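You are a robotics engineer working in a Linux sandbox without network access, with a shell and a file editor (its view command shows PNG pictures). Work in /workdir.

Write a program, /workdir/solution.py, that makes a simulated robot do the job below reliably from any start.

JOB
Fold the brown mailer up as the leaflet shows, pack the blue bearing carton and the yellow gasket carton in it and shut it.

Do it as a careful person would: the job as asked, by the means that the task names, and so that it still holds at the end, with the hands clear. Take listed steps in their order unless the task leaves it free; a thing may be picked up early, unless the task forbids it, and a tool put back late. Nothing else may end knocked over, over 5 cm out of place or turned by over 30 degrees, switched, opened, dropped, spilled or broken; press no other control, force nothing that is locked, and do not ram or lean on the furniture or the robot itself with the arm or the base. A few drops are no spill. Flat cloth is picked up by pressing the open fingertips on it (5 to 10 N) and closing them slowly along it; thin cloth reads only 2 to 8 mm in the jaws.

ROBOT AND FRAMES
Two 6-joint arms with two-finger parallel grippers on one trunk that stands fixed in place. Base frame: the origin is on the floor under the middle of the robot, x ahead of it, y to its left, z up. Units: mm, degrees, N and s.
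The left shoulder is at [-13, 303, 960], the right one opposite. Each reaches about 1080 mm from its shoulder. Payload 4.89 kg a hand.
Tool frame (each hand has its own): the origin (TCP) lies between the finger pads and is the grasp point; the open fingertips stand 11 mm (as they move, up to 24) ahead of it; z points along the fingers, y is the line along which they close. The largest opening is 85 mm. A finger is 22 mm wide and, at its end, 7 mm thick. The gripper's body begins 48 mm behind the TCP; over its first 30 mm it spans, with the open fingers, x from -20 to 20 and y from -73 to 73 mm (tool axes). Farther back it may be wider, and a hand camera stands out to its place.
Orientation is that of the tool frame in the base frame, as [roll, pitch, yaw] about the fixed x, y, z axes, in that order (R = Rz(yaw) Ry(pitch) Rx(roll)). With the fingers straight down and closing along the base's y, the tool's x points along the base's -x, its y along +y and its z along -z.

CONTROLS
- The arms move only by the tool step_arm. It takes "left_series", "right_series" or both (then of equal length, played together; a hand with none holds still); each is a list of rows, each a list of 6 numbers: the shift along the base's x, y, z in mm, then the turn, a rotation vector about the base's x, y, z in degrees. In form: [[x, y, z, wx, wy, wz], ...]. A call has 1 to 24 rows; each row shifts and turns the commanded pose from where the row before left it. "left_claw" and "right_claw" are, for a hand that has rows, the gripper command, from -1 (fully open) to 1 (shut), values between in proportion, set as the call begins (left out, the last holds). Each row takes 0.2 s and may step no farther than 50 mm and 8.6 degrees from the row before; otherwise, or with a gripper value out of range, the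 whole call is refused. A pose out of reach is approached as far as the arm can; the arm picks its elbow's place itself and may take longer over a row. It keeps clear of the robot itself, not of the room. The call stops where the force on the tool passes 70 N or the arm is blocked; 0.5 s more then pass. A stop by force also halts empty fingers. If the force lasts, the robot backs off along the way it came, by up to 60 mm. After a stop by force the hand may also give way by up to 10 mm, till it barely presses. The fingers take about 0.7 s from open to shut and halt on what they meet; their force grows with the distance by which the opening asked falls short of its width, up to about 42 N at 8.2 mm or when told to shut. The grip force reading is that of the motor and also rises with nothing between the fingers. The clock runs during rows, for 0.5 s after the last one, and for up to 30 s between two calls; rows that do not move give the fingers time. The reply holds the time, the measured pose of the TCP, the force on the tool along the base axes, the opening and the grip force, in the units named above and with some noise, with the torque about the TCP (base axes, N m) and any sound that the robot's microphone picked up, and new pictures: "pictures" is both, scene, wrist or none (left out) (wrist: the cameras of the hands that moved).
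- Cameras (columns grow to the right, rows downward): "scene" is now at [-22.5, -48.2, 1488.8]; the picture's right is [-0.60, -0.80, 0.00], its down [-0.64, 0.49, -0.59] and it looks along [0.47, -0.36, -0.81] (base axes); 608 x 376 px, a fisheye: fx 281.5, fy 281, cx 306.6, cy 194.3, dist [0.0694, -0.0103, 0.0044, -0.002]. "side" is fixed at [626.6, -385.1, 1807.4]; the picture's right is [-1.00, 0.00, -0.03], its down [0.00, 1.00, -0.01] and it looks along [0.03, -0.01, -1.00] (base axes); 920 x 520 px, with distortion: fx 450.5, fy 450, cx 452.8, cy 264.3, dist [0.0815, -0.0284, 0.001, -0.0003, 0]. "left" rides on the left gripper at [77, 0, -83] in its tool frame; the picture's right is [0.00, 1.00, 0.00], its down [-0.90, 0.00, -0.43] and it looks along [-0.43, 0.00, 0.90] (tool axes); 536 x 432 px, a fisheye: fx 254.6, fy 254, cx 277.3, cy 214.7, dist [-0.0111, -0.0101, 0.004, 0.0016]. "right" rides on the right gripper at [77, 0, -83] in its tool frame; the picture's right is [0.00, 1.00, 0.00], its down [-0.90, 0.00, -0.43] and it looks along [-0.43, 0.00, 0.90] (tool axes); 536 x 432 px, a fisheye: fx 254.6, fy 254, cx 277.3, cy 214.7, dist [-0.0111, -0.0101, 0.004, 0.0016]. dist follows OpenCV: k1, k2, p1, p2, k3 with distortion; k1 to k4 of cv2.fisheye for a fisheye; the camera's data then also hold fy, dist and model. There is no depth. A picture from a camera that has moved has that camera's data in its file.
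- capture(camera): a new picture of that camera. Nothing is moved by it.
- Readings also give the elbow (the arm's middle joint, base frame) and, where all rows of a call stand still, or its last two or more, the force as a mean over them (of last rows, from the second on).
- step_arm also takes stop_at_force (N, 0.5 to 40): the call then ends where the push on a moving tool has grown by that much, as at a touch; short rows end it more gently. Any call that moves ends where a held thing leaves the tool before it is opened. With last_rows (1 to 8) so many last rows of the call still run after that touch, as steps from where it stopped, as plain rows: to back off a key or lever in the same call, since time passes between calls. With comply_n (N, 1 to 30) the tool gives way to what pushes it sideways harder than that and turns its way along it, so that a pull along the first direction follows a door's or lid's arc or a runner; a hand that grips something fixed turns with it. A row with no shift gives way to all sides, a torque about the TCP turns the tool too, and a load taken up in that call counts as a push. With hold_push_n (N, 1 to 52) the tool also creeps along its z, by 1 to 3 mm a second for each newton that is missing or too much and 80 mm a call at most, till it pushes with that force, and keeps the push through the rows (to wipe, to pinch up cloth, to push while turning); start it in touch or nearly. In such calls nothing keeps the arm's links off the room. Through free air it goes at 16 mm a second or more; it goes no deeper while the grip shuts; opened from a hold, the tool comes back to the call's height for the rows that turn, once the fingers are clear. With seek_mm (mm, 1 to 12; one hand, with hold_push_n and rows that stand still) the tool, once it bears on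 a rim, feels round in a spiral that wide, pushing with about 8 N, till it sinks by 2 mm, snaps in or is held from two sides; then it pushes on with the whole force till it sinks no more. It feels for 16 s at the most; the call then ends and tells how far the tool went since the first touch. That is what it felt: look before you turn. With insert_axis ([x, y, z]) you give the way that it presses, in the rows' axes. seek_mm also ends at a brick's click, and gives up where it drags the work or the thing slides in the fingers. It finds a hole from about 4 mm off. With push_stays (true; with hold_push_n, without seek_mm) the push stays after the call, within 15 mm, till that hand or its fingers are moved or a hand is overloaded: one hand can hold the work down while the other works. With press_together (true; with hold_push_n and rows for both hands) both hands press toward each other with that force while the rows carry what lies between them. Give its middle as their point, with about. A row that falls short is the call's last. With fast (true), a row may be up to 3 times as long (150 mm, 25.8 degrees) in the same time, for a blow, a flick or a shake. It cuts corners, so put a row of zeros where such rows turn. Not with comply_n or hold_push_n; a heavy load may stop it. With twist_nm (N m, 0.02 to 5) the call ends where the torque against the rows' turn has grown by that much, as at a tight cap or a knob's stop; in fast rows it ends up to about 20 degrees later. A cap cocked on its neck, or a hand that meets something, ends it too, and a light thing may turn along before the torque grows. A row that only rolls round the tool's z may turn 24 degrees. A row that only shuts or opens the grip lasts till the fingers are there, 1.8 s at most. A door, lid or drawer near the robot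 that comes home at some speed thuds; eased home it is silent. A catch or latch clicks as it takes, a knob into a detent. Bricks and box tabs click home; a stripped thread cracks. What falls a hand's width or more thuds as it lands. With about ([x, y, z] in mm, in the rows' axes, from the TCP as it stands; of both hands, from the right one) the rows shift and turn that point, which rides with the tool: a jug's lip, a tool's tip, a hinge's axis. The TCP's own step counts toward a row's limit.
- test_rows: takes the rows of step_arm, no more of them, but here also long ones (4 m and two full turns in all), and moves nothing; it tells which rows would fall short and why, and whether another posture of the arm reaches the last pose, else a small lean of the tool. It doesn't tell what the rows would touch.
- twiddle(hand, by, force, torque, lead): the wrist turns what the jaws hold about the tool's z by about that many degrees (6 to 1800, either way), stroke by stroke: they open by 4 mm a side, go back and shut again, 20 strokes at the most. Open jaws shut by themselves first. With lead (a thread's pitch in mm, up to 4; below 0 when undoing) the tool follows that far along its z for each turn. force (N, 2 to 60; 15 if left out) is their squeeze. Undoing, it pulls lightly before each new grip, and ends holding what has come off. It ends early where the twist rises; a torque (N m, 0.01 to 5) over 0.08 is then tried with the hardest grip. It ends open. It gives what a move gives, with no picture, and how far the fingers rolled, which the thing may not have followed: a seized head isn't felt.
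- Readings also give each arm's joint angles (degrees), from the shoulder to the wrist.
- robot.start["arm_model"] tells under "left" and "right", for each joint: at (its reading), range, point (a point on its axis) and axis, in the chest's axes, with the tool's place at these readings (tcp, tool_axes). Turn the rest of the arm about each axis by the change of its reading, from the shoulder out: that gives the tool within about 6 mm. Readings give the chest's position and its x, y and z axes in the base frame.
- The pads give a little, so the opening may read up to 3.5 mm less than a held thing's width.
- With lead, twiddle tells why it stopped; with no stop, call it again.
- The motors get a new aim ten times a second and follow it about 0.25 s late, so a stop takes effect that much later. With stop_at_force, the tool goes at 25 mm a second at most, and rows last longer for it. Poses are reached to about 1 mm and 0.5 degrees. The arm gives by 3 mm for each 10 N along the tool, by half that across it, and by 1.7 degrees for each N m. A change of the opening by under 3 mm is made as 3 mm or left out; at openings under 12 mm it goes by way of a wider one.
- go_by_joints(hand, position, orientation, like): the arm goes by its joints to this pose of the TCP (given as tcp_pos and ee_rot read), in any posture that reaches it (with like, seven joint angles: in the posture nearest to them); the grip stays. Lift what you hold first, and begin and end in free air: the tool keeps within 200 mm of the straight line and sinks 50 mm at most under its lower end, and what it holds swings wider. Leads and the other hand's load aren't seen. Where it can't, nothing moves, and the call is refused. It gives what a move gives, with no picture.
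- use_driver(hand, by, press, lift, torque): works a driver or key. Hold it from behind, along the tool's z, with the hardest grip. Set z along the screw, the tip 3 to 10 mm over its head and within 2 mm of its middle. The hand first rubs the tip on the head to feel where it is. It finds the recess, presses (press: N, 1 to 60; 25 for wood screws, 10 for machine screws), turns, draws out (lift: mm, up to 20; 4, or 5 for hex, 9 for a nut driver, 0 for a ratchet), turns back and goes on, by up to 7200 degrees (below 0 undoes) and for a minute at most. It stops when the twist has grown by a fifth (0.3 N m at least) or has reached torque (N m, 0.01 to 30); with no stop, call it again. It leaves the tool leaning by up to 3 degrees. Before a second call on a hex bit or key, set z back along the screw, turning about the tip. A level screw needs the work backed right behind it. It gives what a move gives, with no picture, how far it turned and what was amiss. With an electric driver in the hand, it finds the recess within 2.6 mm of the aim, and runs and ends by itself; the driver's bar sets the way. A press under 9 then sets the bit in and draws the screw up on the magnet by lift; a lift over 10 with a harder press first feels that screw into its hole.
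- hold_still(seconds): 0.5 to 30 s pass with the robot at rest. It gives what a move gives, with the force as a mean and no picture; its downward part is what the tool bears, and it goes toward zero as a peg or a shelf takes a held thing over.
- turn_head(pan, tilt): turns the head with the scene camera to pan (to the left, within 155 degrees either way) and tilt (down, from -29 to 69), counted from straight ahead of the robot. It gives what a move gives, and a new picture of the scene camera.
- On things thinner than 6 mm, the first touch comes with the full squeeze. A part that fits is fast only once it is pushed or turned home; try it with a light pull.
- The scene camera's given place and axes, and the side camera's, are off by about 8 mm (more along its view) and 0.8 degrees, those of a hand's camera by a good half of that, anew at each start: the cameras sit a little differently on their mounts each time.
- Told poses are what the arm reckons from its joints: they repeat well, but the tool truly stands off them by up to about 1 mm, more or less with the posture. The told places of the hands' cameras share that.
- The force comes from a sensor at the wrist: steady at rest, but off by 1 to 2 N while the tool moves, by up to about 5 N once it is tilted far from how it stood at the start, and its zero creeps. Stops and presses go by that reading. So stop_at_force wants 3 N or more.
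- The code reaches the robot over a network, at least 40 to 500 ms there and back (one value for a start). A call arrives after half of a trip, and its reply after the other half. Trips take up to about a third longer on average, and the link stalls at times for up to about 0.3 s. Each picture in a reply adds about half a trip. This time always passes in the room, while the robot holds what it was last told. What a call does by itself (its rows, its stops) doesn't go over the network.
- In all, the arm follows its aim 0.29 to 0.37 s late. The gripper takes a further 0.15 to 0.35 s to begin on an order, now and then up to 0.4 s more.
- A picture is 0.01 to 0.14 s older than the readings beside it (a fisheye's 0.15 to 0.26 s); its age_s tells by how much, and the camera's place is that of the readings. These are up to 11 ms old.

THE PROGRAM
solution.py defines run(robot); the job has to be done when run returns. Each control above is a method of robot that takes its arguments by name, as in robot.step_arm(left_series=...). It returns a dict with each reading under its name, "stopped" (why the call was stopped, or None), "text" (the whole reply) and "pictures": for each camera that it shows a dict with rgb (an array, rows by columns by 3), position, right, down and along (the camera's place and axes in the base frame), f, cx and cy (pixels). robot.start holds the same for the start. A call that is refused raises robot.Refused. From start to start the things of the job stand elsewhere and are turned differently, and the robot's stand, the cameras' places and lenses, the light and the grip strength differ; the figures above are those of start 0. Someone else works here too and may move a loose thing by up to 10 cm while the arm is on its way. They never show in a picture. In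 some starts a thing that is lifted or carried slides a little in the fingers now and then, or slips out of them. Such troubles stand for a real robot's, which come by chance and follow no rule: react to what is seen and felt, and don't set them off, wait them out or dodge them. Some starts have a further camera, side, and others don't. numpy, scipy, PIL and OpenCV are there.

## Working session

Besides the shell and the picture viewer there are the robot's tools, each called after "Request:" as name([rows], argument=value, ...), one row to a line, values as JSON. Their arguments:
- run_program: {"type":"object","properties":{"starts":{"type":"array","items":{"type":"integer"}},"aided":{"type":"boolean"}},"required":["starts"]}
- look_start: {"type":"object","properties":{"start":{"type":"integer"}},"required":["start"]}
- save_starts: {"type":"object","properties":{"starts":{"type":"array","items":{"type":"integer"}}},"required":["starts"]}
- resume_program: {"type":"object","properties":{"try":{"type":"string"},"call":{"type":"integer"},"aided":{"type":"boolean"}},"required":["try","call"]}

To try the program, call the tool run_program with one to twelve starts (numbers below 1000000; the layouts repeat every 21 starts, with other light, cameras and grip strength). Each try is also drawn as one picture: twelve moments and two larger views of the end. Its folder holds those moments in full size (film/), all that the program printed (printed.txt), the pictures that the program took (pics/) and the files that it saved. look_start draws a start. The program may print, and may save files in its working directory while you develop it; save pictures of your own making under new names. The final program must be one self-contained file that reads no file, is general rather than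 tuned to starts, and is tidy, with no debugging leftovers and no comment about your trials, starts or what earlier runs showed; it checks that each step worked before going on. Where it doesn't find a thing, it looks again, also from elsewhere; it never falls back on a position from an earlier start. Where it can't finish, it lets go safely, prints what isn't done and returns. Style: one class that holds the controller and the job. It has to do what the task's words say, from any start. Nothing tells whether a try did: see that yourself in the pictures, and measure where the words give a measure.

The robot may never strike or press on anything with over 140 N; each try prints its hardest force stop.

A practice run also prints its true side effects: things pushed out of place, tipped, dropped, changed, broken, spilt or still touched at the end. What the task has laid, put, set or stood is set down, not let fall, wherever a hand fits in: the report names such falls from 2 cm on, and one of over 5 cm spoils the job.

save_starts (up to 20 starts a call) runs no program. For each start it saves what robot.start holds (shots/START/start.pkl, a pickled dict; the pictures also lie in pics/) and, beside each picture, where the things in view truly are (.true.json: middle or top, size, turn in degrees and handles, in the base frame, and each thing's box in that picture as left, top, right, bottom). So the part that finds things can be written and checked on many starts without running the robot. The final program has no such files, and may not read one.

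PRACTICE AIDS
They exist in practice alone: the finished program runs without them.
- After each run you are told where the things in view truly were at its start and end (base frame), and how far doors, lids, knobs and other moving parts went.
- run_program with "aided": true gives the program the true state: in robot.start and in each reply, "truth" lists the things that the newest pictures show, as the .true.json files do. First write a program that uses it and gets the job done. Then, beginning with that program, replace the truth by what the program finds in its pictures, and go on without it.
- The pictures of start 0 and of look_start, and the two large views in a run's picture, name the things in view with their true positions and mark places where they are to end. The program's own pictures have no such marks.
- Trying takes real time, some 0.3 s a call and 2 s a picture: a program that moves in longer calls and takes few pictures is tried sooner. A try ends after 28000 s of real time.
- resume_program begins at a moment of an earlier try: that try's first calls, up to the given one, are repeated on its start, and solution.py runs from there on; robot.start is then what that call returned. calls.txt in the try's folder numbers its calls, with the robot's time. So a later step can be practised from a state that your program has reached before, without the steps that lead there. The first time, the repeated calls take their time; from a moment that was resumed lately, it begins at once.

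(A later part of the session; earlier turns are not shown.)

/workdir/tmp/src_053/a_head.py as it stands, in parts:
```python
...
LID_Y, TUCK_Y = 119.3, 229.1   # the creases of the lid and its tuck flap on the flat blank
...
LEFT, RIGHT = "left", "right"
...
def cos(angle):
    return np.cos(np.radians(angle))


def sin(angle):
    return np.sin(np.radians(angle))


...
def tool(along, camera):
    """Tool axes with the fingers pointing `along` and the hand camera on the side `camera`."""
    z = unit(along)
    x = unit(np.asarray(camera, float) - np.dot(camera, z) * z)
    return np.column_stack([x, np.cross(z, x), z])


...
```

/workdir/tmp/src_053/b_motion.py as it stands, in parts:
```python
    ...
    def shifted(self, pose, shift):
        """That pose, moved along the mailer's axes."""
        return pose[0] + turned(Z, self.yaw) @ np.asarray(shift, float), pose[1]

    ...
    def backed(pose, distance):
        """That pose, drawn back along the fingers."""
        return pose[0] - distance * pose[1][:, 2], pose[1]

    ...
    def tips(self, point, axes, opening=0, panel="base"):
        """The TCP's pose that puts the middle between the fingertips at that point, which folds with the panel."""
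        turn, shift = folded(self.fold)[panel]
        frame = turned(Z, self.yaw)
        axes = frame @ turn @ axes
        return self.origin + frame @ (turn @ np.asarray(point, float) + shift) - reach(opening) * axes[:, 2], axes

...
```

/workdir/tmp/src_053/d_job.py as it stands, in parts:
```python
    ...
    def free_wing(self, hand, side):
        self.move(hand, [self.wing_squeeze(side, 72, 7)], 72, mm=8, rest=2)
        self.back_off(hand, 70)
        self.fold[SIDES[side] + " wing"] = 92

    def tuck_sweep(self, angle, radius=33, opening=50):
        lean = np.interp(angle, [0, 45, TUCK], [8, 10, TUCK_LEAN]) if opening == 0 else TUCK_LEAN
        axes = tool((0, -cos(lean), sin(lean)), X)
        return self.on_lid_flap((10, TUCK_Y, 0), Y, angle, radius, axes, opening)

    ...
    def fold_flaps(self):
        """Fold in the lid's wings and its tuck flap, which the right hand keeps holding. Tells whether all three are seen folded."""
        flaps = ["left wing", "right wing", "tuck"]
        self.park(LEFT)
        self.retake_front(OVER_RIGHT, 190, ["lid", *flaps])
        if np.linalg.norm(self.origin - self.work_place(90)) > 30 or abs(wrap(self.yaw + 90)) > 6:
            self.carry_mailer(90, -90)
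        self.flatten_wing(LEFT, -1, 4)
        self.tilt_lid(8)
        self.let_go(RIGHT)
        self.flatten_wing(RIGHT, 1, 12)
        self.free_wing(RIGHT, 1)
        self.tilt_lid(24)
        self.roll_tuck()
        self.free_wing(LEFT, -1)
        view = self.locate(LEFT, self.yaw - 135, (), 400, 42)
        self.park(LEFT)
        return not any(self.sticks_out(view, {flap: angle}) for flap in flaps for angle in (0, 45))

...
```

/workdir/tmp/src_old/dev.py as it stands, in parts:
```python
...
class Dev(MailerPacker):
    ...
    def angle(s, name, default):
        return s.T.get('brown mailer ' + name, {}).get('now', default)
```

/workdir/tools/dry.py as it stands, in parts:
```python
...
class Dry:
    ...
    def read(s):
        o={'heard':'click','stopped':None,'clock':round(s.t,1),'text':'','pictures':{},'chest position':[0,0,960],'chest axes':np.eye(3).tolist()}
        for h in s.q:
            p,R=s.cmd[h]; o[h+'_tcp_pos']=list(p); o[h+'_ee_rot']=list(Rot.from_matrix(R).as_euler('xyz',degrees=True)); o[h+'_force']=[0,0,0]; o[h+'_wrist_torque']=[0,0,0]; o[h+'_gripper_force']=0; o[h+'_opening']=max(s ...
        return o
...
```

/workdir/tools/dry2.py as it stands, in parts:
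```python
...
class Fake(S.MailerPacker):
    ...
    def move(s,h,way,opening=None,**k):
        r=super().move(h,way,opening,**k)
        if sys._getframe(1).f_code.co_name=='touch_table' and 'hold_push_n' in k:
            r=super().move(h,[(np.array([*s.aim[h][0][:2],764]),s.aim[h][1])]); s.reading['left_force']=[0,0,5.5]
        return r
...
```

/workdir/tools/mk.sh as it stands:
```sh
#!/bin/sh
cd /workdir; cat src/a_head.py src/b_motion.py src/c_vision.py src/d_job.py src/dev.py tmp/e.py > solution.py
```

Request:
run_program(starts=[17,18,19,20,35,56,22,31], aided=true)

```text
start 17: the program ran to its end; ended at 700 s after 327 calls; force stops 0; side effects: none; picture: runs/053_start17/film.png
truly, at the start (base frame, mm): brown mailer middle [734.0, -297.0, 741.0], turned -107.0 degrees; blue bearing carton middle [872.0, 94.0, 749.0], turned -140.0 degrees; brown mailer inside top [738.0, -298.0, 743.0], turned -107.0 degrees; yellow gasket carton middle [705.0, -637.0, 750.0], turned -29.0 degrees; brown mailer right front ear middle [617.0, -381.0, 741.0], turned to -0.0 degrees (shut 90.0, open 0.0); brown mailer right inner wall middle [676.0, -482.0, 741.0], turned to 0.0 degrees (shut 90.0, open 0.0); brown mailer right wall top middle [687.0, -449.0, 741.0], turned to 0.0 degrees (shut 90.0, open 0.0); brown mailer right outer wall middle [697.0, -416.0, 741.0], turned to -0.0 degrees (shut 90.0, open 0.0); brown mailer front wall middle [651.0, -271.0, 741.0], turned to 0.0 degrees (shut 90.0, open 0.0); brown mailer right back ear middle [783.0, -432.0, 741.0], turned to 0.0 degrees (shut 90.0, open 0.0); brown mailer left front ear middle [686.0, -161.0, 741.0], turned to -0.0 degrees (shut 90.0, open 0.0); brown mailer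 back wall middle [818.0, -323.0, 741.0], turned to -0.0 degrees (shut 90.0, open 0.0); brown mailer right lid wing middle [870.0, -450.0, 741.0], turned to 0.0 degrees (shut 90.0, open 0.0); brown mailer left inner wall middle [792.0, -112.0, 741.0], turned to 0.0 degrees (shut 90.0, open 0.0); brown mailer left wall top middle [782.0, -144.0, 741.0], turned to 0.0 degrees (shut 90.0, open 0.0); brown mailer left outer wall middle [772.0, -178.0, 741.0], turned to -0.0 degrees (shut 90.0, open 0.0)
truly, at the end (base frame, mm): brown mailer middle [681.0, -125.0, 741.0], turned -89.0 degrees; blue bearing carton middle [678.0, -165.0, 752.0], turned -89.0 degrees; brown mailer inside top [685.0, -124.0, 743.0], turned -89.0 degrees; yellow gasket carton middle [678.0, -103.0, 753.0], turned 1.0 degrees; brown mailer right wall top middle [683.0, -215.0, 805.0], turned to 89.2 degrees (shut 90.0, open 0.0); brown mailer right front ear middle [651.0, -215.0, 772.0], turned to 89.5 degrees (shut 90.0, open 0.0); brown mailer right outer wall middle [683.0, -218.0, 773.0], turned to 89.6 degrees (shut 90.0, open 0.0); brown mailer right inner wall middle [683.0, -211.0, 774.0], turned to 90.1 degrees (shut 90.0, open 0.0); brown mailer right lid wing middle [684.0, -207.0, 779.0], turned to 89.8 degrees (shut 90.0, open 0.0)
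truly, parts that move: brown mailer right front ear turns from 90 (shut) to 0 (open) degrees: -0 at the start, -0 to 172 on the way, 89.5 at the end; brown mailer right inner wall turns from 90 (shut) to 0 (open) degrees: 0 at the start, 0 to 99.1 on the way, 90.1 at the end; brown mailer right wall top turns from 90 (shut) to 0 (open) degrees: 0 at the start, 0 to 98.9 on the way, 89.2 at the end; brown mailer right outer wall turns from 90 (shut) to 0 (open) degrees: -0 at the start, -0 to 90.5 on the way, 89.6 at the end; brown mailer front wall turns from 90 (shut) to 0 (open) degrees: 0 at the start, 0 to 99.7 on the way, 89.3 at the end; brown mailer right back ear turns from 90 (shut) to 0 (open) degrees: 0 at the start, -78 to 158.3 on the way, 89.5 at the end; brown mailer left front ear turns from 90 (shut) to 0 (open) degrees: -0 at the start, -0 to 168.1 on the way, 89.5 at the end; brown mailer back wall turns from 90 (shut) to 0 (open) degrees: -0 at the start, -0.2 to 162.2 on the way, 91.1 at the end
The mailer is folded, packed and shut.

start 18: the program ran to its end; ended at 763 s after 354 calls; force stops 0; side effects: none; picture: runs/053_start18/film.png
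truly, at the start (base frame, mm): brown mailer middle [867.0, -258.0, 741.0], turned 52.0 degrees; blue bearing carton middle [736.0, 40.0, 749.0], turned 32.0 degrees; brown mailer inside top [864.0, -256.0, 743.0], turned 52.0 degrees; yellow gasket carton middle [696.0, -512.0, 750.0], turned -150.0 degrees; brown mailer tuck flap middle [663.0, -102.0, 741.0], turned to -0.0 degrees (shut 90.0, open 0.0); brown mailer right lid wing middle [792.0, -68.0, 741.0], turned to 0.0 degrees (shut 90.0, open 0.0); brown mailer left inner wall middle [749.0, -412.0, 741.0], turned to 0.0 degrees (shut 90.0, open 0.0); brown mailer lid middle [729.0, -152.0, 741.0], turned to -0.0 degrees (shut 90.0, open 0.0); brown mailer left wall top middle [770.0, -385.0, 741.0], turned to 0.0 degrees (shut 90.0, open 0.0); brown mailer left back ear middle [728.0, -297.0, 741.0], turned to 0.0 degrees (shut 90.0, open 0.0); brown mailer left outer wall middle [791.0, -357.0, 741.0], turned to -0.0 degrees (shut 90.0, open 0.0); brown mailer right back ear middle [868.0, -114.0, 741.0], turned to 0.0 degrees (shut 90.0, open 0.0); brown mailer left lid wing middle [664.0, -235.0, 741.0], turned to 0.0 degrees (shut 90.0, open 0.0)
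truly, at the end (base frame, mm): brown mailer middle [682.0, -125.0, 741.0], turned -89.0 degrees; blue bearing carton middle [678.0, -167.0, 752.0], turned 91.0 degrees; brown mailer inside top [686.0, -125.0, 743.0], turned -89.0 degrees; yellow gasket carton middle [679.0, -105.0, 753.0], turned -179.0 degrees; brown mailer right wall top middle [684.0, -216.0, 805.0], turned to 88.3 degrees (shut 90.0, open 0.0); brown mailer right front ear middle [652.0, -216.0, 772.0], turned to 89.5 degrees (shut 90.0, open 0.0); brown mailer right outer wall middle [684.0, -219.0, 773.0], turned to 89.6 degrees (shut 90.0, open 0.0); brown mailer right inner wall middle [684.0, -212.0, 774.0], turned to 91.0 degrees (shut 90.0, open 0.0); brown mailer right lid wing middle [685.0, -206.0, 779.0], turned to 92.5 degrees (shut 90.0, open 0.0)
truly, parts that move: brown mailer tuck flap turns from 90 (shut) to 0 (open) degrees: -0 at the start, -3.6 to 113.7 on the way, 88.2 at the end; brown mailer right lid wing turns from 90 (shut) to 0 (open) degrees: 0 at the start, 0 to 167.4 on the way, 92.5 at the end; brown mailer left inner wall turns from 90 (shut) to 0 (open) degrees: 0 at the start, 0 to 105 on the way, 93.6 at the end; brown mailer lid turns from 90 (shut) to 0 (open) degrees: -0 at the start, -23.9 to 91.4 on the way, 91.4 at the end; brown mailer left wall top turns from 90 (shut) to 0 (open) degrees: 0 at the start, 0 to 99.1 on the way, 85.7 at the end; brown mailer left back ear turns from 90 (shut) to 0 (open) degrees: 0 at the start, -77 to 159.6 on the way, 89.5 at the end; brown mailer left outer wall turns from 90 (shut) to 0 (open) degrees: -0 at the start, -0 to 90.5 on the way, 89.6 at the end; brown mailer right back ear turns from 90 (shut) to 0 (open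) degrees: 0 at the start, -77 to 162.3 on the way, 89.5 at the end
The mailer is folded, packed and shut.

start 19: the program ran to its end; ended at 723 s after 333 calls; force stops 0; side effects: none; picture: runs/053_start19/film.png
truly, at the start (base frame, mm): brown mailer middle [776.0, -352.0, 741.0], turned -19.0 degrees; blue bearing carton middle [912.0, 99.0, 749.0], turned -10.0 degrees; brown mailer inside top [777.0, -348.0, 743.0], turned -19.0 degrees; yellow gasket carton middle [877.0, -638.0, 750.0], turned 176.0 degrees
truly, at the end (base frame, mm): brown mailer middle [684.0, -126.0, 741.0], turned -88.0 degrees; blue bearing carton middle [683.0, -167.0, 752.0], turned 1.0 degrees; brown mailer inside top [688.0, -126.0, 743.0], turned -88.0 degrees; yellow gasket carton middle [683.0, -105.0, 753.0], turned -179.0 degrees; brown mailer right wall top middle [686.0, -217.0, 805.0], turned to 88.0 degrees (shut 90.0, open 0.0); brown mailer right front ear middle [654.0, -217.0, 772.0], turned to 89.5 degrees (shut 90.0, open 0.0); brown mailer right outer wall middle [686.0, -220.0, 773.0], turned to 89.6 degrees (shut 90.0, open 0.0); brown mailer right inner wall middle [686.0, -213.0, 774.0], turned to 91.4 degrees (shut 90.0, open 0.0); brown mailer right lid wing middle [687.0, -208.0, 779.0], turned to 90.8 degrees (shut 90.0, open 0.0)
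truly, parts that move: brown mailer left lid wing turns from 90 (shut) to 0 (open) degrees: 0 at the start, 0 to 172 on the way, 103.2 at the end; brown mailer tuck flap turns from 90 (shut) to 0 (open) degrees: -0 at the start, -3.6 to 114.4 on the way, 88.3 at the end; brown mailer lid turns from 90 (shut) to 0 (open) degrees: -0 at the start, -23 to 91.3 on the way, 91.3 at the end; brown mailer left back ear turns from 90 (shut) to 0 (open) degrees: 0 at the start, -76.6 to 165.5 on the way, 89.6 at the end; brown mailer front wall turns from 90 (shut) to 0 (open) degrees: 0 at the start, 0 to 99.5 on the way, 89.3 at the end; brown mailer right front ear turns from 90 (shut) to 0 (open) degrees: -0 at the start, -0 to 172 on the way, 89.5 at the end; brown mailer left front ear turns from 90 (shut) to 0 (open) degrees: -0 at the start, -0 to 169.3 on the way, 89.5 at the end; brown mailer right outer wall turns from 90 (shut) to 0 (open) degrees: -0 at the start, -0.2 to 90.5 on the way, 89.6 at the end
The mailer is folded, packed and shut.

start 20: the program ran to its end; ended at 768 s after 352 calls; force stops 0; side effects: none; picture: runs/053_start20/film.png
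truly, at the start (base frame, mm): brown mailer middle [808.0, -339.0, 741.0], turned 115.0 degrees; blue bearing carton middle [800.0, 3.0, 749.0], turned -152.0 degrees; brown mailer inside top [804.0, -341.0, 743.0], turned 115.0 degrees; yellow gasket carton middle [797.0, -605.0, 750.0], turned -40.0 degrees; brown mailer tuck flap middle [575.0, -447.0, 741.0], turned to -0.0 degrees (shut 90.0, open 0.0); brown mailer right lid wing middle [605.0, -317.0, 741.0], turned to 0.0 degrees (shut 90.0, open 0.0); brown mailer lid middle [650.0, -413.0, 741.0], turned to -0.0 degrees (shut 90.0, open 0.0); brown mailer left lid wing middle [694.0, -508.0, 741.0], turned to 0.0 degrees (shut 90.0, open 0.0); brown mailer right inner wall middle [726.0, -163.0, 741.0], turned to 0.0 degrees (shut 90.0, open 0.0); brown mailer right back ear middle [681.0, -271.0, 741.0], turned to 0.0 degrees (shut 90.0, open 0.0); brown mailer back wall middle [728.0, -376.0, 741.0], turned to -0.0 degrees (shut 90.0, open 0.0); brown mailer right wall top middle [741.0, -194.0, 741.0], turned to 0.0 degrees (shut 90.0, open 0.0)
truly, at the end (base frame, mm): brown mailer middle [685.0, -128.0, 741.0], turned -89.0 degrees; blue bearing carton middle [681.0, -167.0, 752.0], turned -91.0 degrees; brown mailer inside top [689.0, -128.0, 743.0], turned -89.0 degrees; yellow gasket carton middle [681.0, -105.0, 753.0], turned 1.0 degrees; brown mailer right wall top middle [686.0, -218.0, 805.0], turned to 87.8 degrees (shut 90.0, open 0.0); brown mailer right front ear middle [654.0, -218.0, 772.0], turned to 89.5 degrees (shut 90.0, open 0.0); brown mailer right outer wall middle [686.0, -221.0, 773.0], turned to 89.6 degrees (shut 90.0, open 0.0); brown mailer right inner wall middle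 [686.0, -214.0, 774.0], turned to 91.5 degrees (shut 90.0, open 0.0); brown mailer right lid wing middle [687.0, -210.0, 779.0], turned to 89.4 degrees (shut 90.0, open 0.0); brown mailer right back ear middle [717.0, -217.0, 771.0], turned to 89.5 degrees (shut 90.0, open 0.0)
truly, parts that move: brown mailer tuck flap turns from 90 (shut) to 0 (open) degrees: -0 at the start, -3.7 to 113.4 on the way, 88.2 at the end; brown mailer right lid wing turns from 90 (shut) to 0 (open) degrees: 0 at the start, 0 to 165.8 on the way, 89.4 at the end; brown mailer lid turns from 90 (shut) to 0 (open) degrees: -0 at the start, -23.2 to 91.4 on the way, 91.3 at the end; brown mailer left lid wing turns from 90 (shut) to 0 (open) degrees: 0 at the start, 0 to 172 on the way, 103.2 at the end; brown mailer right inner wall turns from 90 (shut) to 0 (open) degrees: 0 at the start, 0 to 110.3 on the way, 91.5 at the end; brown mailer right back ear turns from 90 (shut) to 0 (open) degrees: 0 at the start, -77.2 to 161.8 on the way, 89.5 at the end; brown mailer back wall turns from 90 (shut) to 0 (open) degrees: -0 at the start, -0 to 162 on the way, 91.1 at the end; brown mailer right wall top turns from 90 (shut) to 0 (open) degrees: 0 at the start, 0 to 98.8 on the way, 87.8 at the end
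The mailer is folded, packed and shut.

start 35: the program ran to its end; ended at 802 s after 372 calls; force stops 0; side effects: none; picture: runs/053_start35/film.png
truly, at the start (base frame, mm): brown mailer middle [850.0, -243.0, 741.0], turned 47.0 degrees; blue bearing carton middle [813.0, 21.0, 749.0], turned -4.0 degrees; brown mailer inside top [848.0, -241.0, 743.0], turned 47.0 degrees; yellow gasket carton middle [999.0, -427.0, 750.0], turned 124.0 degrees; brown mailer left inner wall middle [718.0, -385.0, 741.0], turned to 0.0 degrees (shut 90.0, open 0.0); brown mailer left wall top middle [741.0, -360.0, 741.0], turned to 0.0 degrees (shut 90.0, open 0.0); brown mailer tuck flap middle [663.0, -68.0, 741.0], turned to -0.0 degrees (shut 90.0, open 0.0); brown mailer left outer wall middle [765.0, -335.0, 741.0], turned to -0.0 degrees (shut 90.0, open 0.0); brown mailer left front ear middle [835.0, -387.0, 741.0], turned to -0.0 degrees (shut 90.0, open 0.0); brown mailer left back ear middle [709.0, -268.0, 741.0], turned to 0.0 degrees (shut 90.0, open 0.0); brown mailer lid middle [723.0, -124.0, 741.0], turned to -0.0 degrees (shut 90.0, open 0.0); brown mailer right lid wing middle [795.0, -47.0, 741.0], turned to 0.0 degrees (shut 90.0, open 0.0); brown mailer left lid wing middle [651.0, -201.0, 741.0], turned to 0.0 degrees (shut 90.0, open 0.0); brown mailer front wall middle [915.0, -303.0, 741.0], turned to 0.0 degrees (shut 90.0, open 0.0); brown mailer back wall middle [786.0, -183.0, 741.0], turned to -0.0 degrees (shut 90.0, open 0.0)
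truly, at the end (base frame, mm): brown mailer middle [782.0, -134.0, 741.0], turned -89.0 degrees; blue bearing carton middle [775.0, -179.0, 752.0], turned -1.0 degrees; brown mailer inside top [786.0, -134.0, 743.0], turned -89.0 degrees; yellow gasket carton middle [779.0, -111.0, 753.0], turned -180.0 degrees; brown mailer right wall top middle [782.0, -224.0, 805.0], turned to 88.9 degrees (shut 90.0, open 0.0); brown mailer right front ear middle [750.0, -224.0, 772.0], turned to 89.5 degrees (shut 90.0, open 0.0); brown mailer right outer wall middle [782.0, -228.0, 773.0], turned to 89.6 degrees (shut 90.0, open 0.0); brown mailer right inner wall middle [782.0, -220.0, 774.0], turned to 90.5 degrees (shut 90.0, open 0.0); brown mailer right lid wing middle [783.0, -216.0, 779.0], turned to 91.1 degrees (shut 90.0, open 0.0); brown mailer right back ear middle [813.0, -224.0, 771.0], turned to 89.5 degrees (shut 90.0, open 0.0)
truly, parts that move: brown mailer left inner wall turns from 90 (shut) to 0 (open) degrees: 0 at the start, 0 to 101.7 on the way, 91.5 at the end; brown mailer left wall top turns from 90 (shut) to 0 (open) degrees: 0 at the start, 0 to 99 on the way, 87.9 at the end; brown mailer tuck flap turns from 90 (shut) to 0 (open) degrees: -0 at the start, -3.4 to 114.5 on the way, 88.4 at the end; brown mailer left outer wall turns from 90 (shut) to 0 (open) degrees: -0 at the start, -0 to 90.5 on the way, 89.6 at the end; brown mailer left front ear turns from 90 (shut) to 0 (open) degrees: -0 at the start, -0 to 168 on the way, 89.5 at the end; brown mailer left back ear turns from 90 (shut) to 0 (open) degrees: 0 at the start, -77.1 to 160.9 on the way, 89.5 at the end; brown mailer lid turns from 90 (shut) to 0 (open) degrees: -0 at the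 start, -23.6 to 91.2 on the way, 91.2 at the end; brown mailer right lid wing turns from 90 (shut) to 0 (open) degrees: 0 at the start, 0 to 169 on the way, 91.1 at the end
The mailer is folded, packed and shut.

start 56: the program ran to its end; ended at 854 s after 355 calls; force stops 0; side effects: none; picture: runs/053_start56/film.png
truly, at the start (base frame, mm): brown mailer middle [850.0, -243.0, 741.0], turned 47.0 degrees; blue bearing carton middle [813.0, 21.0, 749.0], turned -4.0 degrees; brown mailer inside top [848.0, -241.0, 743.0], turned 47.0 degrees; yellow gasket carton middle [999.0, -427.0, 750.0], turned 124.0 degrees; brown mailer left inner wall middle [718.0, -385.0, 741.0], turned to 0.0 degrees (shut 90.0, open 0.0); brown mailer left wall top middle [741.0, -360.0, 741.0], turned to 0.0 degrees (shut 90.0, open 0.0); brown mailer left outer wall middle [765.0, -335.0, 741.0], turned to -0.0 degrees (shut 90.0, open 0.0); brown mailer left back ear middle [709.0, -268.0, 741.0], turned to 0.0 degrees (shut 90.0, open 0.0); brown mailer left front ear middle [835.0, -387.0, 741.0], turned to -0.0 degrees (shut 90.0, open 0.0); brown mailer left lid wing middle [651.0, -201.0, 741.0], turned to 0.0 degrees (shut 90.0, open 0.0); brown mailer tuck flap middle [663.0, -68.0, 741.0], turned to -0.0 degrees (shut 90.0, open 0.0); brown mailer right lid wing middle [795.0, -47.0, 741.0], turned to 0.0 degrees (shut 90.0, open 0.0); brown mailer back wall middle [786.0, -183.0, 741.0], turned to -0.0 degrees (shut 90.0, open 0.0); brown mailer lid middle [723.0, -124.0, 741.0], turned to -0.0 degrees (shut 90.0, open 0.0); brown mailer front wall middle [915.0, -303.0, 741.0], turned to 0.0 degrees (shut 90.0, open 0.0); brown mailer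 right back ear middle [866.0, -100.0, 741.0], turned to 0.0 degrees (shut 90.0, open 0.0)
truly, at the end (base frame, mm): brown mailer middle [783.0, -128.0, 741.0], turned -89.0 degrees; blue bearing carton middle [775.0, -170.0, 752.0], turned 1.0 degrees; brown mailer inside top [787.0, -128.0, 743.0], turned -89.0 degrees; yellow gasket carton middle [778.0, -108.0, 753.0], turned -178.0 degrees; brown mailer right wall top middle [784.0, -218.0, 805.0], turned to 88.5 degrees (shut 90.0, open 0.0); brown mailer right front ear middle [752.0, -219.0, 772.0], turned to 89.5 degrees (shut 90.0, open 0.0); brown mailer right outer wall middle [784.0, -222.0, 773.0], turned to 89.6 degrees (shut 90.0, open 0.0); brown mailer right inner wall middle [784.0, -215.0, 774.0], turned to 90.8 degrees (shut 90.0, open 0.0); brown mailer right lid wing middle [785.0, -209.0, 779.0], turned to 93.0 degrees (shut 90.0, open 0.0); brown mailer right back ear middle [815.0, -218.0, 771.0], turned to 89.5 degrees (shut 90.0, open 0.0)
truly, parts that move: brown mailer left inner wall turns from 90 (shut) to 0 (open) degrees: 0 at the start, 0 to 107.4 on the way, 90.9 at the end; brown mailer left wall top turns from 90 (shut) to 0 (open) degrees: 0 at the start, 0 to 99 on the way, 88.4 at the end; brown mailer left outer wall turns from 90 (shut) to 0 (open) degrees: -0 at the start, -0.4 to 90.5 on the way, 89.6 at the end; brown mailer left back ear turns from 90 (shut) to 0 (open) degrees: 0 at the start, -76.3 to 161.5 on the way, 89.5 at the end; brown mailer left front ear turns from 90 (shut) to 0 (open) degrees: -0 at the start, -0 to 170.2 on the way, 89.5 at the end; brown mailer left lid wing turns from 90 (shut) to 0 (open) degrees: 0 at the start, 0 to 172 on the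 way, 103.2 at the end; brown mailer tuck flap turns from 90 (shut) to 0 (open) degrees: -0 at the start, -3.5 to 115.2 on the way, 88.3 at the end; brown mailer right lid wing turns from 90 (shut) to 0 (open) degrees: 0 at the start, 0 to 166.4 on the way, 93 at the end
The mailer is folded, packed and shut.

start 22: the program ran to its end; ended at 757 s after 356 calls; force stops 0; side effects: none; picture: runs/053_start22/film.png
truly, at the start (base frame, mm): brown mailer middle [882.0, -307.0, 741.0], turned 58.0 degrees; blue bearing carton middle [838.0, 38.0, 749.0], turned 49.0 degrees; brown mailer inside top [878.0, -305.0, 743.0], turned 58.0 degrees; yellow gasket carton middle [952.0, -576.0, 750.0], turned 9.0 degrees; brown mailer left lid wing middle [678.0, -302.0, 741.0], turned to 0.0 degrees (shut 90.0, open 0.0); brown mailer left back ear middle [747.0, -358.0, 741.0], turned to 0.0 degrees (shut 90.0, open 0.0); brown mailer left inner wall middle [778.0, -471.0, 741.0], turned to 0.0 degrees (shut 90.0, open 0.0); brown mailer tuck flap middle [664.0, -169.0, 741.0], turned to -0.0 degrees (shut 90.0, open 0.0); brown mailer left wall top middle [796.0, -442.0, 741.0], turned to 0.0 degrees (shut 90.0, open 0.0); brown mailer lid middle [734.0, -214.0, 741.0], turned to -0.0 degrees (shut 90.0, open 0.0); brown mailer left outer wall middle [815.0, -412.0, 741.0], turned to -0.0 degrees (shut 90.0, open 0.0)
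truly, at the end (base frame, mm): brown mailer middle [731.0, -126.0, 741.0], turned -89.0 degrees; blue bearing carton middle [726.0, -172.0, 752.0], turned 90.0 degrees; brown mailer inside top [735.0, -126.0, 743.0], turned -89.0 degrees; yellow gasket carton middle [727.0, -104.0, 753.0], turned 1.0 degrees; brown mailer right wall top middle [732.0, -216.0, 805.0], turned to 88.4 degrees (shut 90.0, open 0.0); brown mailer right front ear middle [700.0, -217.0, 772.0], turned to 89.5 degrees (shut 90.0, open 0.0); brown mailer right outer wall middle [732.0, -220.0, 773.0], turned to 89.6 degrees (shut 90.0, open 0.0); brown mailer right inner wall middle [732.0, -212.0, 774.0], turned to 91.0 degrees (shut 90.0, open 0.0); brown mailer right lid wing middle [733.0, -207.0, 779.0], turned to 91.3 degrees (shut 90.0, open 0.0)
truly, parts that move: brown mailer left lid wing turns from 90 (shut) to 0 (open) degrees: 0 at the start, 0 to 172 on the way, 103.2 at the end; brown mailer left back ear turns from 90 (shut) to 0 (open) degrees: 0 at the start, -76.8 to 161.2 on the way, 89.5 at the end; brown mailer left inner wall turns from 90 (shut) to 0 (open) degrees: 0 at the start, 0 to 109.8 on the way, 91.8 at the end; brown mailer tuck flap turns from 90 (shut) to 0 (open) degrees: -0 at the start, -3.5 to 115.4 on the way, 88.2 at the end; brown mailer left wall top turns from 90 (shut) to 0 (open) degrees: 0 at the start, 0 to 99.1 on the way, 87.6 at the end; brown mailer lid turns from 90 (shut) to 0 (open) degrees: -0 at the start, -23.8 to 91.4 on the way, 91.3 at the end; brown mailer left outer wall turns from 90 (shut) to 0 (open) degrees: -0 at the start, -0 to 90.5 on the way, 89.6 at the end; brown mailer right lid wing turns from 90 (shut) to 0 (open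) degrees: 0 at the start, 0 to 166.1 on the way, 91.3 at the end
The mailer is folded, packed and shut.

start 31: the program ran to its end; ended at 732 s after 340 calls; force stops 0; side effects: none; picture: runs/053_start31/film.png
truly, at the start (base frame, mm): brown mailer middle [819.0, -237.0, 741.0], turned 103.0 degrees; blue bearing carton middle [683.0, -85.0, 749.0], turned -41.0 degrees; brown mailer inside top [815.0, -238.0, 743.0], turned 103.0 degrees; yellow gasket carton middle [807.0, -676.0, 750.0], turned 127.0 degrees; brown mailer left lid wing middle [672.0, -378.0, 741.0], turned to 0.0 degrees (shut 90.0, open 0.0); brown mailer right lid wing middle [626.0, -172.0, 741.0], turned to 0.0 degrees (shut 90.0, open 0.0); brown mailer tuck flap middle [568.0, -293.0, 741.0], turned to -0.0 degrees (shut 90.0, open 0.0); brown mailer right inner wall middle [777.0, -47.0, 741.0], turned to 0.0 degrees (shut 90.0, open 0.0); brown mailer right back ear middle [709.0, -144.0, 741.0], turned to 0.0 degrees (shut 90.0, open 0.0); brown mailer right wall top middle [784.0, -81.0, 741.0], turned to 0.0 degrees (shut 90.0, open 0.0); brown mailer right outer wall middle [792.0, -115.0, 741.0], turned to -0.0 degrees (shut 90.0, open 0.0); brown mailer lid middle [649.0, -275.0, 741.0], turned to -0.0 degrees (shut 90.0, open 0.0)
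truly, at the end (base frame, mm): brown mailer middle [681.0, -127.0, 741.0], turned -89.0 degrees; blue bearing carton middle [683.0, -167.0, 752.0], turned 3.0 degrees; brown mailer inside top [685.0, -127.0, 743.0], turned -89.0 degrees; yellow gasket carton middle [677.0, -105.0, 753.0], turned -178.0 degrees; brown mailer right wall top middle [683.0, -217.0, 805.0], turned to 88.7 degrees (shut 90.0, open 0.0); brown mailer right front ear middle [651.0, -218.0, 772.0], turned to 89.5 degrees (shut 90.0, open 0.0); brown mailer right outer wall middle [683.0, -221.0, 773.0], turned to 89.6 degrees (shut 90.0, open 0.0); brown mailer right inner wall middle [683.0, -213.0, 774.0], turned to 90.7 degrees (shut 90.0, open 0.0); brown mailer right lid wing middle [684.0, -208.0, 779.0], turned to 92.4 degrees (shut 90.0, open 0.0); brown mailer right back ear middle [714.0, -217.0, 771.0], turned to 89.5 degrees (shut 90.0, open 0.0)
truly, parts that move: brown mailer left lid wing turns from 90 (shut) to 0 (open) degrees: 0 at the start, 0 to 172 on the way, 103.2 at the end; brown mailer right lid wing turns from 90 (shut) to 0 (open) degrees: 0 at the start, 0 to 165.1 on the way, 92.4 at the end; brown mailer tuck flap turns from 90 (shut) to 0 (open) degrees: -0 at the start, -3.5 to 115.5 on the way, 88.3 at the end; brown mailer right inner wall turns from 90 (shut) to 0 (open) degrees: 0 at the start, 0 to 108.3 on the way, 90.7 at the end; brown mailer right back ear turns from 90 (shut) to 0 (open) degrees: 0 at the start, -76.6 to 161.3 on the way, 89.5 at the end; brown mailer right wall top turns from 90 (shut) to 0 (open) degrees: 0 at the start, 0 to 99 on the way, 88.7 at the end; brown mailer right outer wall turns from 90 (shut) to 0 (open) degrees: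 -0 at the start, -0 to 90.5 on the way, 89.6 at the end; brown mailer lid turns from 90 (shut) to 0 (open) degrees: -0 at the start, -23.9 to 91.3 on the way, 91.3 at the end
The mailer is folded, packed and shut.
```

```bash
cd /workdir; export PYTHONPATH=tools:$PYTHONPATH; python3 tools/sum.py 053; grep -h "slid" runs/053*/log.txt | awk '{print $3,$4,$6,$7}' | tr '\n' ';'; grep -h "sticks" runs/053*/log.txt | awk '{print $(NF-1)}' | sort -t/ -k1 -n | tail -5; grep -h " fold_flaps l" runs/053*/log.txt
```

```text
== 17 edge 593.0 bw86 e94 roll96/64 e99 roll92/70 tops90/86 lid66 tf112 w90 end l91 tf88 drags 2 picks 3 seats 1 OK
== 18 edge 593.0 bw87 e97 roll98/62 e96 roll98/61 tops88/86 lid66 tf111 w92 end l91 tf88 drags 5 picks 4 seats 2 OK
    c246 #25 pick blue 0.31 None
== 19 edge 592.5 bw88 e96 roll96/64 e99 roll92/69 tops88/87 lid66 tf111 w90 end l91 tf88 drags 3 picks 3 seats 1 OK
== 20 edge 592.5 bw87 e96 roll96/65 e96 roll97/62 tops88/86 lid66 tf109 w90 end l91 tf88 drags 4 picks 3 seats 1 OK
== 22 edge 642.5 bw87 e96 roll98/61 e96 roll98/61 tops88/88 lid66 tf112 w91 end l91 tf88 drags 4 picks 4 seats 2 OK
== 31 edge 593.5 bw88 e96 roll98/61 e96 roll97/63 tops89/87 lid66 tf112 w92 end l91 tf88 drags 4 picks 3 seats 1 OK
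    c245   slid -6.0 blue grip 53.2 16.8
== 35 edge 693.0 bw87 e94 roll98/62 e96 roll96/64 tops89/88 lid66 tf112 w91 end l91 tf88 drags 5 picks 4 seats 1 OK
== 56 edge 693.0 bw87 e95 roll98/61 e97 roll98/61 tops88/88 lid67 tf111 w93 end l91 tf88 drags 4 picks 4 seats 1 OK
    c296 #34 inspect yellow 0.97 (785 -107 -179) err 3.6 0.6 0.1
0.0 blue 52.0 16.8;0.5 yellow 49.6 10.7;-1.0 blue 52.1 17.9;0.5 yellow 49.7 5.4;1.0 blue 52.0 19.9;0.5 yellow 49.7 6.4;0.0 blue 52.0 20.7;-0.5 yellow 49.7 6.3;-2.0 blue 52.0 18.0;0.5 yellow 49.7 4.9;-6.0 blue 53.2 16.8;1.5 yellow 49.6 6.3;-1.0 blue 52.0 15.2;0.5 yellow 49.6 5.5;-1.0 blue 52.0 4.7;0.5 yellow 49.7 4.4;0/0
0/0
0/0
0/0
0/78
c313 #31 fold_flaps l 0.83 (681 -126 -89) err -0.1 0.8 -0.3 moved -1.3 0.1 0.4
c340 #36 fold_flaps l 0.87 (681 -127 -89) err 0.1 0.7 -0.3 moved -0.8 0.5 0.3
c319 #32 fold_flaps l 0.91 (683 -127 -88) err -0.7 0.2 -0.6 moved 0.4 -0.5 1.1
c338 #35 fold_flaps l 0.97 (683 -127 -89) err -1.1 0.1 -0.2 moved 0.0 -1.0 0.4
c342 #36 fold_flaps l 0.83 (731 -127 -89) err -0.2 1.2 -0.6 moved -1.5 -0.3 0.1
c326 #33 fold_flaps l 0.84 (682 -126 -89) err -0.7 0.3 -0.1 moved -1.1 -1.5 0.8
c358 #38 fold_flaps l 0.91 (781 -135 -90) err -0.6 2.1 0.4 moved -0.9 0.1 0.2
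c341 #36 fold_flaps l 0.93 (782 -129 -90) err -0.3 1.6 0.3 moved -0.7 -1.0 0.1
```

View /workdir/runs/053_start35/film.png

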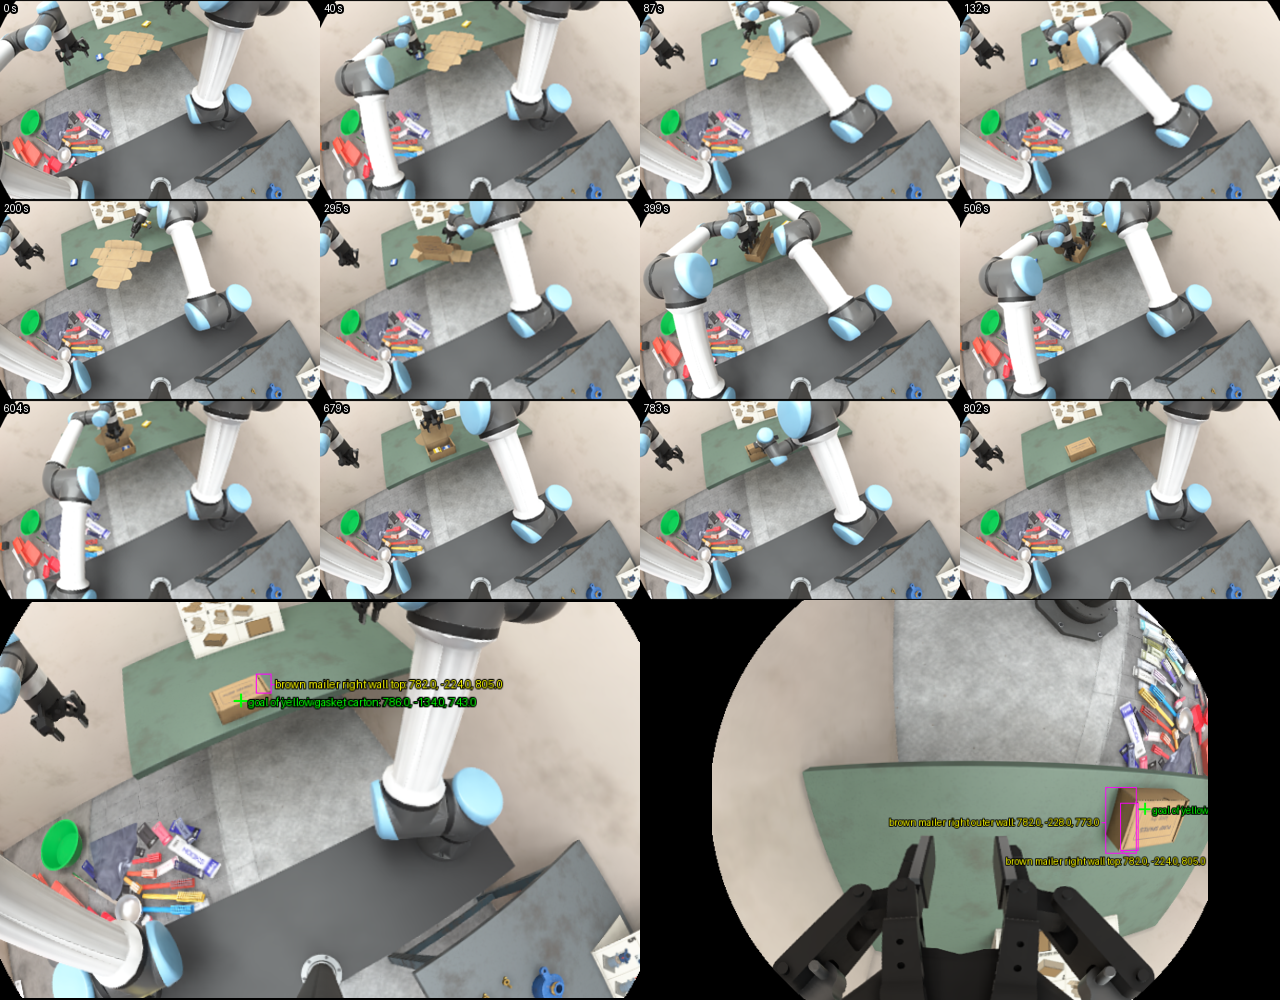

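```bash
cd /workdir; cat tools/dry2.py; grep -n "def \|^G\|environ" tools/dry.py | head -30
```

```text
"""kinematic dry run of the whole job with faked sight: python3 tools/dry2.py layout[:edge] ..."""
import sys; sys.path[:0]=['/workdir/tools','/workdir']
from dry import *
import solution as S, glob, json
EDGE=json.load(open('/workdir/tmp/edges.json'))
class Fake(S.MailerPacker):
    def note(s,*a): pass
    def rather(s,*a): return False
    def slid(s,*a): return 0
    def picture(s,hand): return {'hand':hand}
    def recognise(s,v,loose=()): return True
    def notice_cartons(s,v): pass
    def survey(s):
        s.rise('left',1100); s.rise('right',1100)
        for side in S.SIDES: s.look(S.SIDES[side],np.array([800,-260-side*260,750]),470,lean=20)
        m=s.T['brown mailer']; s.top=740.; s.edge=s.robot.edge; s.ends=s.E[1:]; s.origin=np.array([*m['centre'][:2],740.]); s.yaw=m['yaw']
        s.cartons={k:np.array(s.T[S.NAMES[k]]['centre'][:2]) for k in S.SIZES}; s.cy={k:s.T[S.NAMES[k]]['yaw'] for k in S.SIZES}
    def fit(s,v,t,k,*a): return {**s.mounts,**k},1
    def measure_edge(s,v): pass
    def spot(s,v,t): return s.cartons[t]
    def fit_carton(s,v,t,p,h): return {'x':p[0],'y':p[1],'yaw':s.cy[t]}
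    def inspect(s,hand,thing):
        s.locate(hand,s.yaw-90,[],290,14,0); return np.array([[s.cx-26,0],[s.cx+26,0]])
    def stow(s,t,x): super().stow(t,x); s.cx=x
    def nudge(s,h,side,a,b): super().nudge(h,side,a,b); s.cx+=b-a
    def set_down(s,d):
        h=s.held[0]; super().set_down(d); R=s.aim[h][1]; s.cy[s.thing]+=np.degrees(np.arctan2(R[1,0],R[0,0]))-s.b0
    def pick(s,h,t,k):
        r=super().pick(h,t,k); R=r[0][1]; s.thing=t; s.b0=np.degrees(np.arctan2(R[1,0],R[0,0])); s.log.append('pick %s lean%.0f w%d'%(t,np.degrees(np.arccos(min(1,-R[2,2]))),s.held[1])); return r
    def grip(s,h,w):
        r=super().grip(h,w)
        if sys._getframe(1).f_code.co_name=='pick' and w<80 and abs(w-round(w))>.1: s.robot.w[h]=w+2.5; s.reading[h+'_opening']=r=w+2.5
        return max(r,2.6)
    def move(s,h,way,opening=None,**k):
        r=super().move(h,way,opening,**k)
        if sys._getframe(1).f_code.co_name=='touch_table' and 'hold_push_n' in k:
            r=super().move(h,[(np.array([*s.aim[h][0][:2],764]),s.aim[h][1])]); s.reading['left_force']=[0,0,5.5]
        return r
    def carry_mailer(s,p,t): s.robot.held=s.aim['right']; super().carry_mailer(p,t); s.robot.held=None
    def drag(s,g,t):
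        y=s.yaw; m=s.middle(); r=super().drag(g,t); d=s.middle()-m; s.origin=s.origin-.07*d; s.log.append('drag %.0f/%.0f %.0fmm'%(s.yaw-y,t,np.linalg.norm(d))); return r
def go(k,edge=None,upto=None,quiet=False):
    T={}
    for f in glob.glob(f'/workdir/shots/{k}/pics/*.true.json'):
        for t in json.load(open(f))['things']: T[t['name']]=t
    E=EDGE[str(k)]; r=Dry(edge or E[0]); st=pickle.load(open(f'/workdir/shots/{k}/start.pkl','rb'))
    for h in r.q: r.cmd[h]=(np.array(st[h+'_tcp_pos']),r.cmd[h][1]); r.q[h]=A[h].ik(*r.cmd[h],np.array(st[h+'_joint angles'])[[0,1,3,4,5,6]],200)[0]
    r.start=r.read(); x=Fake(r); x.T=T; x.E=E; x.log=[]; r.x=x
    for n in('survey','touch_table','lay_out','raise_front','raise_back','fold_sides','pack_both','shut'):
        getattr(x,n)()
        if not quiet: r.report(n)
        if n==upto: break
    if quiet:
        print(k,'edge',r.edge,'t%.0f'%r.t,*['%s err%.0f jump%.0f gap%.0f margin%.0f'%(h[0],-v[0],-v[1],v[3],v[6:].min()) for h,v in r.m.items()],x.log)
    else: print(x.log)
if __name__=='__main__':
    for a in sys.argv[1:]:
        k,_,e=a.partition(':'); go(int(k),int(e) if e else None,os.environ.get('UPTO'),bool(os.environ.get('Q')))
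7:    def cloud(s):
17:    def __init__(s,edge):
22:    def reset(s): s.m={}; s.bad={}; s.box={}; s.hit={}
23:    def read(s):
28:    def step_arm(s,**k):
41:                if os.environ.get('V') and (gap<25 or near<12 or v[6:].min()<6 or clr<15):
47:                if os.environ.get('G') and s.x.origin is not None and not s.held and np.linalg.norm(r[:3])+3*np.linalg.norm(r[3:])>12.1 and s.t>float(os.environ['G']):
59:    def capture(s,camera): return {'pictures':{}}
60:    def hold_still(s,seconds): s.t+=seconds; return s.read()
61:    def report(s,tag):
```

```bash
cd /workdir; export PYTHONPATH=tools:$PYTHONPATH; python3 - <<'E'
J='src/d_job.py'; s=open(J).read()
s=s.replace('''    def tuck_sweep(self''','''    def square_wing(self):
        """Push the left wing back from inside: held flat for so long, it has kept more than a right angle."""
        def inside(x):
            return self.tips((x, LID_Y + 48, 42), tool((0, -sin(33), -cos(33)), Y), 0, "lid")

        self.move(LEFT, [self.shifted(self.aim[LEFT], (0, -80, 10)), self.backed(inside(-36), 75)], 0)
        self.move(LEFT, [inside(-36)], mm=15)
        self.move(LEFT, [inside(-80.5)], mm=8, rest=2)
        self.move(LEFT, [inside(-62), self.backed(inside(-62), 110)], mm=15)

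    def tuck_sweep(self''')
s=s.replace('''        self.free_wing(LEFT, -1)
''','''        self.free_wing(LEFT, -1)
        self.square_wing()
''')
open(J,'w').write(s)
E
sed -i 's/def rather(s,\*a)/def sticks_out(s,*a)/' tools/dry2.py; sh tools/mk.sh; sed -n 1,70p tools/dry.py; python3 tools/dry2.py 0 14:693 2>&1 | grep -A3 "^shut" | cut -c1-400
```

```text
"""dry run of solution.py on kinematics only: python3 tools/dry.py edge"""
import sys; sys.path.insert(0,'/workdir/tools'); sys.path.insert(0,'/workdir')
from chk import *
import pickle,os
class Dry:
    dry=True; x=None; held=None
    def cloud(s):
        import solution as S
        x=s.x
        if x is None or x.origin is None: return np.zeros((1,3))
        F=S.folded(x.fold); P=[]
        for n,(_,_,_,o) in S.PANELS.items():
            o=np.c_[o,np.full(len(o),1.4)]; o=np.vstack([o+(np.roll(o,1,0)-o)*k for k in(0,.2,.4,.6,.8)]); P.append(o@F[n][0].T+F[n][1])
        P=np.vstack(P)@S.turned(S.Z,x.yaw).T+x.origin
        if s.held: p,R=s.cmd['right']; P=(P-s.held[0])@s.held[1]@R.T+p
        return P
    def __init__(s,edge):
        s.edge=edge; s.q={}; s.cmd={}; s.w={'left':85,'right':85}; s.t=0
        for h,y in(('left',330),('right',-480)):
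            s.cmd[h]=(np.array([edge-40,y,1040.]),frame((0,0,-1),x=(-1,0,0))); s.q[h]=A[h].ik(*s.cmd[h],A[h].at,200)[0]
        s.reset(); s.start=s.read(); s.start['arm_model']=pickle.load(open('/workdir/shots/0/start.pkl','rb'))['arm_model']
    def reset(s): s.m={}; s.bad={}; s.box={}; s.hit={}
    def read(s):
        o={'heard':'click','stopped':None,'clock':round(s.t,1),'text':'','pictures':{},'chest position':[0,0,960],'chest axes':np.eye(3).tolist()}
        for h in s.q:
            p,R=s.cmd[h]; o[h+'_tcp_pos']=list(p); o[h+'_ee_rot']=list(Rot.from_matrix(R).as_euler('xyz',degrees=True)); o[h+'_force']=[0,0,0]; o[h+'_wrist_torque']=[0,0,0]; o[h+'_gripper_force']=0; o[h+'_opening']=max(s.w[h],2.6); q=s.q[h]; o[h+'_joint angles']=[q[0],q[1],0,*q[2:]]
        return o
    def step_arm(s,**k):
        for h in s.q:
            if h+'_claw' in k: s.w[h]=42.5*(1-k[h+'_claw'])
            for r in k.get(h+'_series',[]):
                assert np.linalg.norm(r[:3])<=50 and np.linalg.norm(r[3:])<=8.6
                p,R=s.cmd[h]; s.cmd[h]=(p+r[:3],Rot.from_rotvec(r[3:],degrees=True).as_matrix()@R); s.t+=.2
                q,e=A[h].ik(*s.cmd[h],s.q[h]); jump=np.abs(q-s.q[h]).max(); s.q[h]=q; L=links(h,q); M=links(*[(g,s.q[g]) for g in s.q if g!=h][0])
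                clr=(np.hypot(np.maximum(s.edge-L[:,0],0),np.maximum(L[:,2]-740,0))-L[:,3]).min()
                gap=(np.linalg.norm(L[:,None,:3]-M[None,:,:3],axis=2)-L[:,None,3]-M[None,:,3]).min()
                P=A[h].fk(q)[2]; near=(np.hypot(np.maximum(L[:60,0]-160,0),np.maximum(L[:60,2]-835,0))-L[:60,3]).min()
                K=L[np.r_[0:30,60:80]]; box=(np.linalg.norm(K[:,None,:3]-s.cloud()[None],axis=2)-K[:,3:]).min(); s.box[h]=min(s.box.get(h,999),box)
                v=np.r_[-e,-jump,clr,gap,near,min(q[4]%180,180-q[4]%180),np.minimum(q-A[h].rng[:,0],A[h].rng[:,1]-q)]
                s.m[h]=np.minimum(s.m.get(h,v),v)
                if os.environ.get('V') and (gap<25 or near<12 or v[6:].min()<6 or clr<15):
                    D=np.linalg.norm(L[:,None,:3]-M[None,:,:3],axis=2)-L[:,None,3]-M[None,:,3]; i,j=np.unravel_index(D.argmin(),D.shape)
                    f=sys._getframe(); nm=[]
                    while f: nm.append('%s:%d'%(f.f_code.co_name,f.f_lineno)); f=f.f_back
                    nm=[n for n in nm if not n.startswith(('move','step_arm'))][0]
                    s.bad.setdefault((nm,h),[]).append((gap,near,v[6:].min(),clr,i//10,j//10))
                if os.environ.get('G') and s.x.origin is not None and not s.held and np.linalg.norm(r[:3])+3*np.linalg.norm(r[3:])>12.1 and s.t>float(os.environ['G']):
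                    import gp, solution as S
                    Q=S.turned(S.Z,s.x.yaw); f=sys._getframe(); nm=[]
                    while f: nm.append('%s:%d'%(f.f_code.co_name,f.f_lineno)); f=f.f_back
                    nm=[n for n in nm if not n.startswith(('move','step_arm','back_off'))][0]
                    for k_ in(.5,0):
                        pp=s.cmd[h][0]-k_*np.array(r[:3])
                        if np.linalg.norm(pp-s.x.origin)<420:
                            for n,v in gp.clear((Q.T@(pp-s.x.origin),Q.T@s.cmd[h][1]),max(s.w[h],0),s.x.fold,7).items():
                                d=s.hit.setdefault((nm,h[0]),{}); d[n]=min(d.get(n,v),v)
        s.t+=.7
        return s.read()
    def capture(s,camera): return {'pictures':{}}
    def hold_still(s,seconds): s.t+=seconds; return s.read()
    def report(s,tag):
        for h,v in s.m.items(): print('%-14s t%4.0f %s err %4.1f jump %3.0f table %4.0f gap %4.0f body %4.0f sing %3.0f margins'%(tag,s.t,h[0],-v[0],-v[1],*v[2:6]),np.round(v[6:]).astype(int),'box %.0f'%s.box[h])
        for k,b in s.bad.items(): print('      ',k,np.round(np.min(b,0)[:4]),min(b)[4:])
        for k,d in s.hit.items(): print('   HIT',*k,' '.join('%s:%d(%s)'%(n.replace('left','L').replace('right','R'),v[0],v[1][:3]) for n,v in d.items()),'##',__import__('linecache').getline('/workdir/solution.py',int(k[0].split(':')[1])).strip()[10:75])
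        s.reset()
if __name__=='__main__':
    import solution
    for e in sys.argv[1:]:
        print('== edge',e); solution.run(Dry(int(e)))
shut           t 617 r err  0.0 jump  15 table   80 gap   51 body  178 sing  34 margins [141  72  38  75  70  78] box 94
shut           t 617 l err  0.0 jump  14 table   32 gap   51 body   76 sing  33 margins [ 119   41   49   33   30 -180] box 81
['pick blue lean0 w52', 'drag 24/24 230mm', 'pick blue lean0 w52', 'pick yellow lean0 w50']
survey         t   9 l err  0.0 jump   7 table  423 gap  383 body  426 sing  86 margins [146  76  45 157  76 152] box 926
survey         t   9 r err  0.0 jump   5 table  361 gap  379 body  406 sing  86 margins [146  94  58 159  80 151] box 934
--
shut           t 682 r err  0.0 jump  16 table   80 gap   51 body  278 sing  33 margins [146  59  46  86  69  83] box 94
shut           t 682 l err  0.0 jump  15 table   50 gap   51 body  172 sing  33 margins [ 129   39   33   38   40 -181] box 98
['pick blue lean0 w52', 'drag 0/0 67mm', 'drag -124/-137 0mm', 'drag 0/-14 0mm', 'drag 0/0 75mm', 'drag -14/-14 0mm', 'pick blue lean0 w52', 'pick yellow lean18 w50', 'pick yellow lean0 w50']
```

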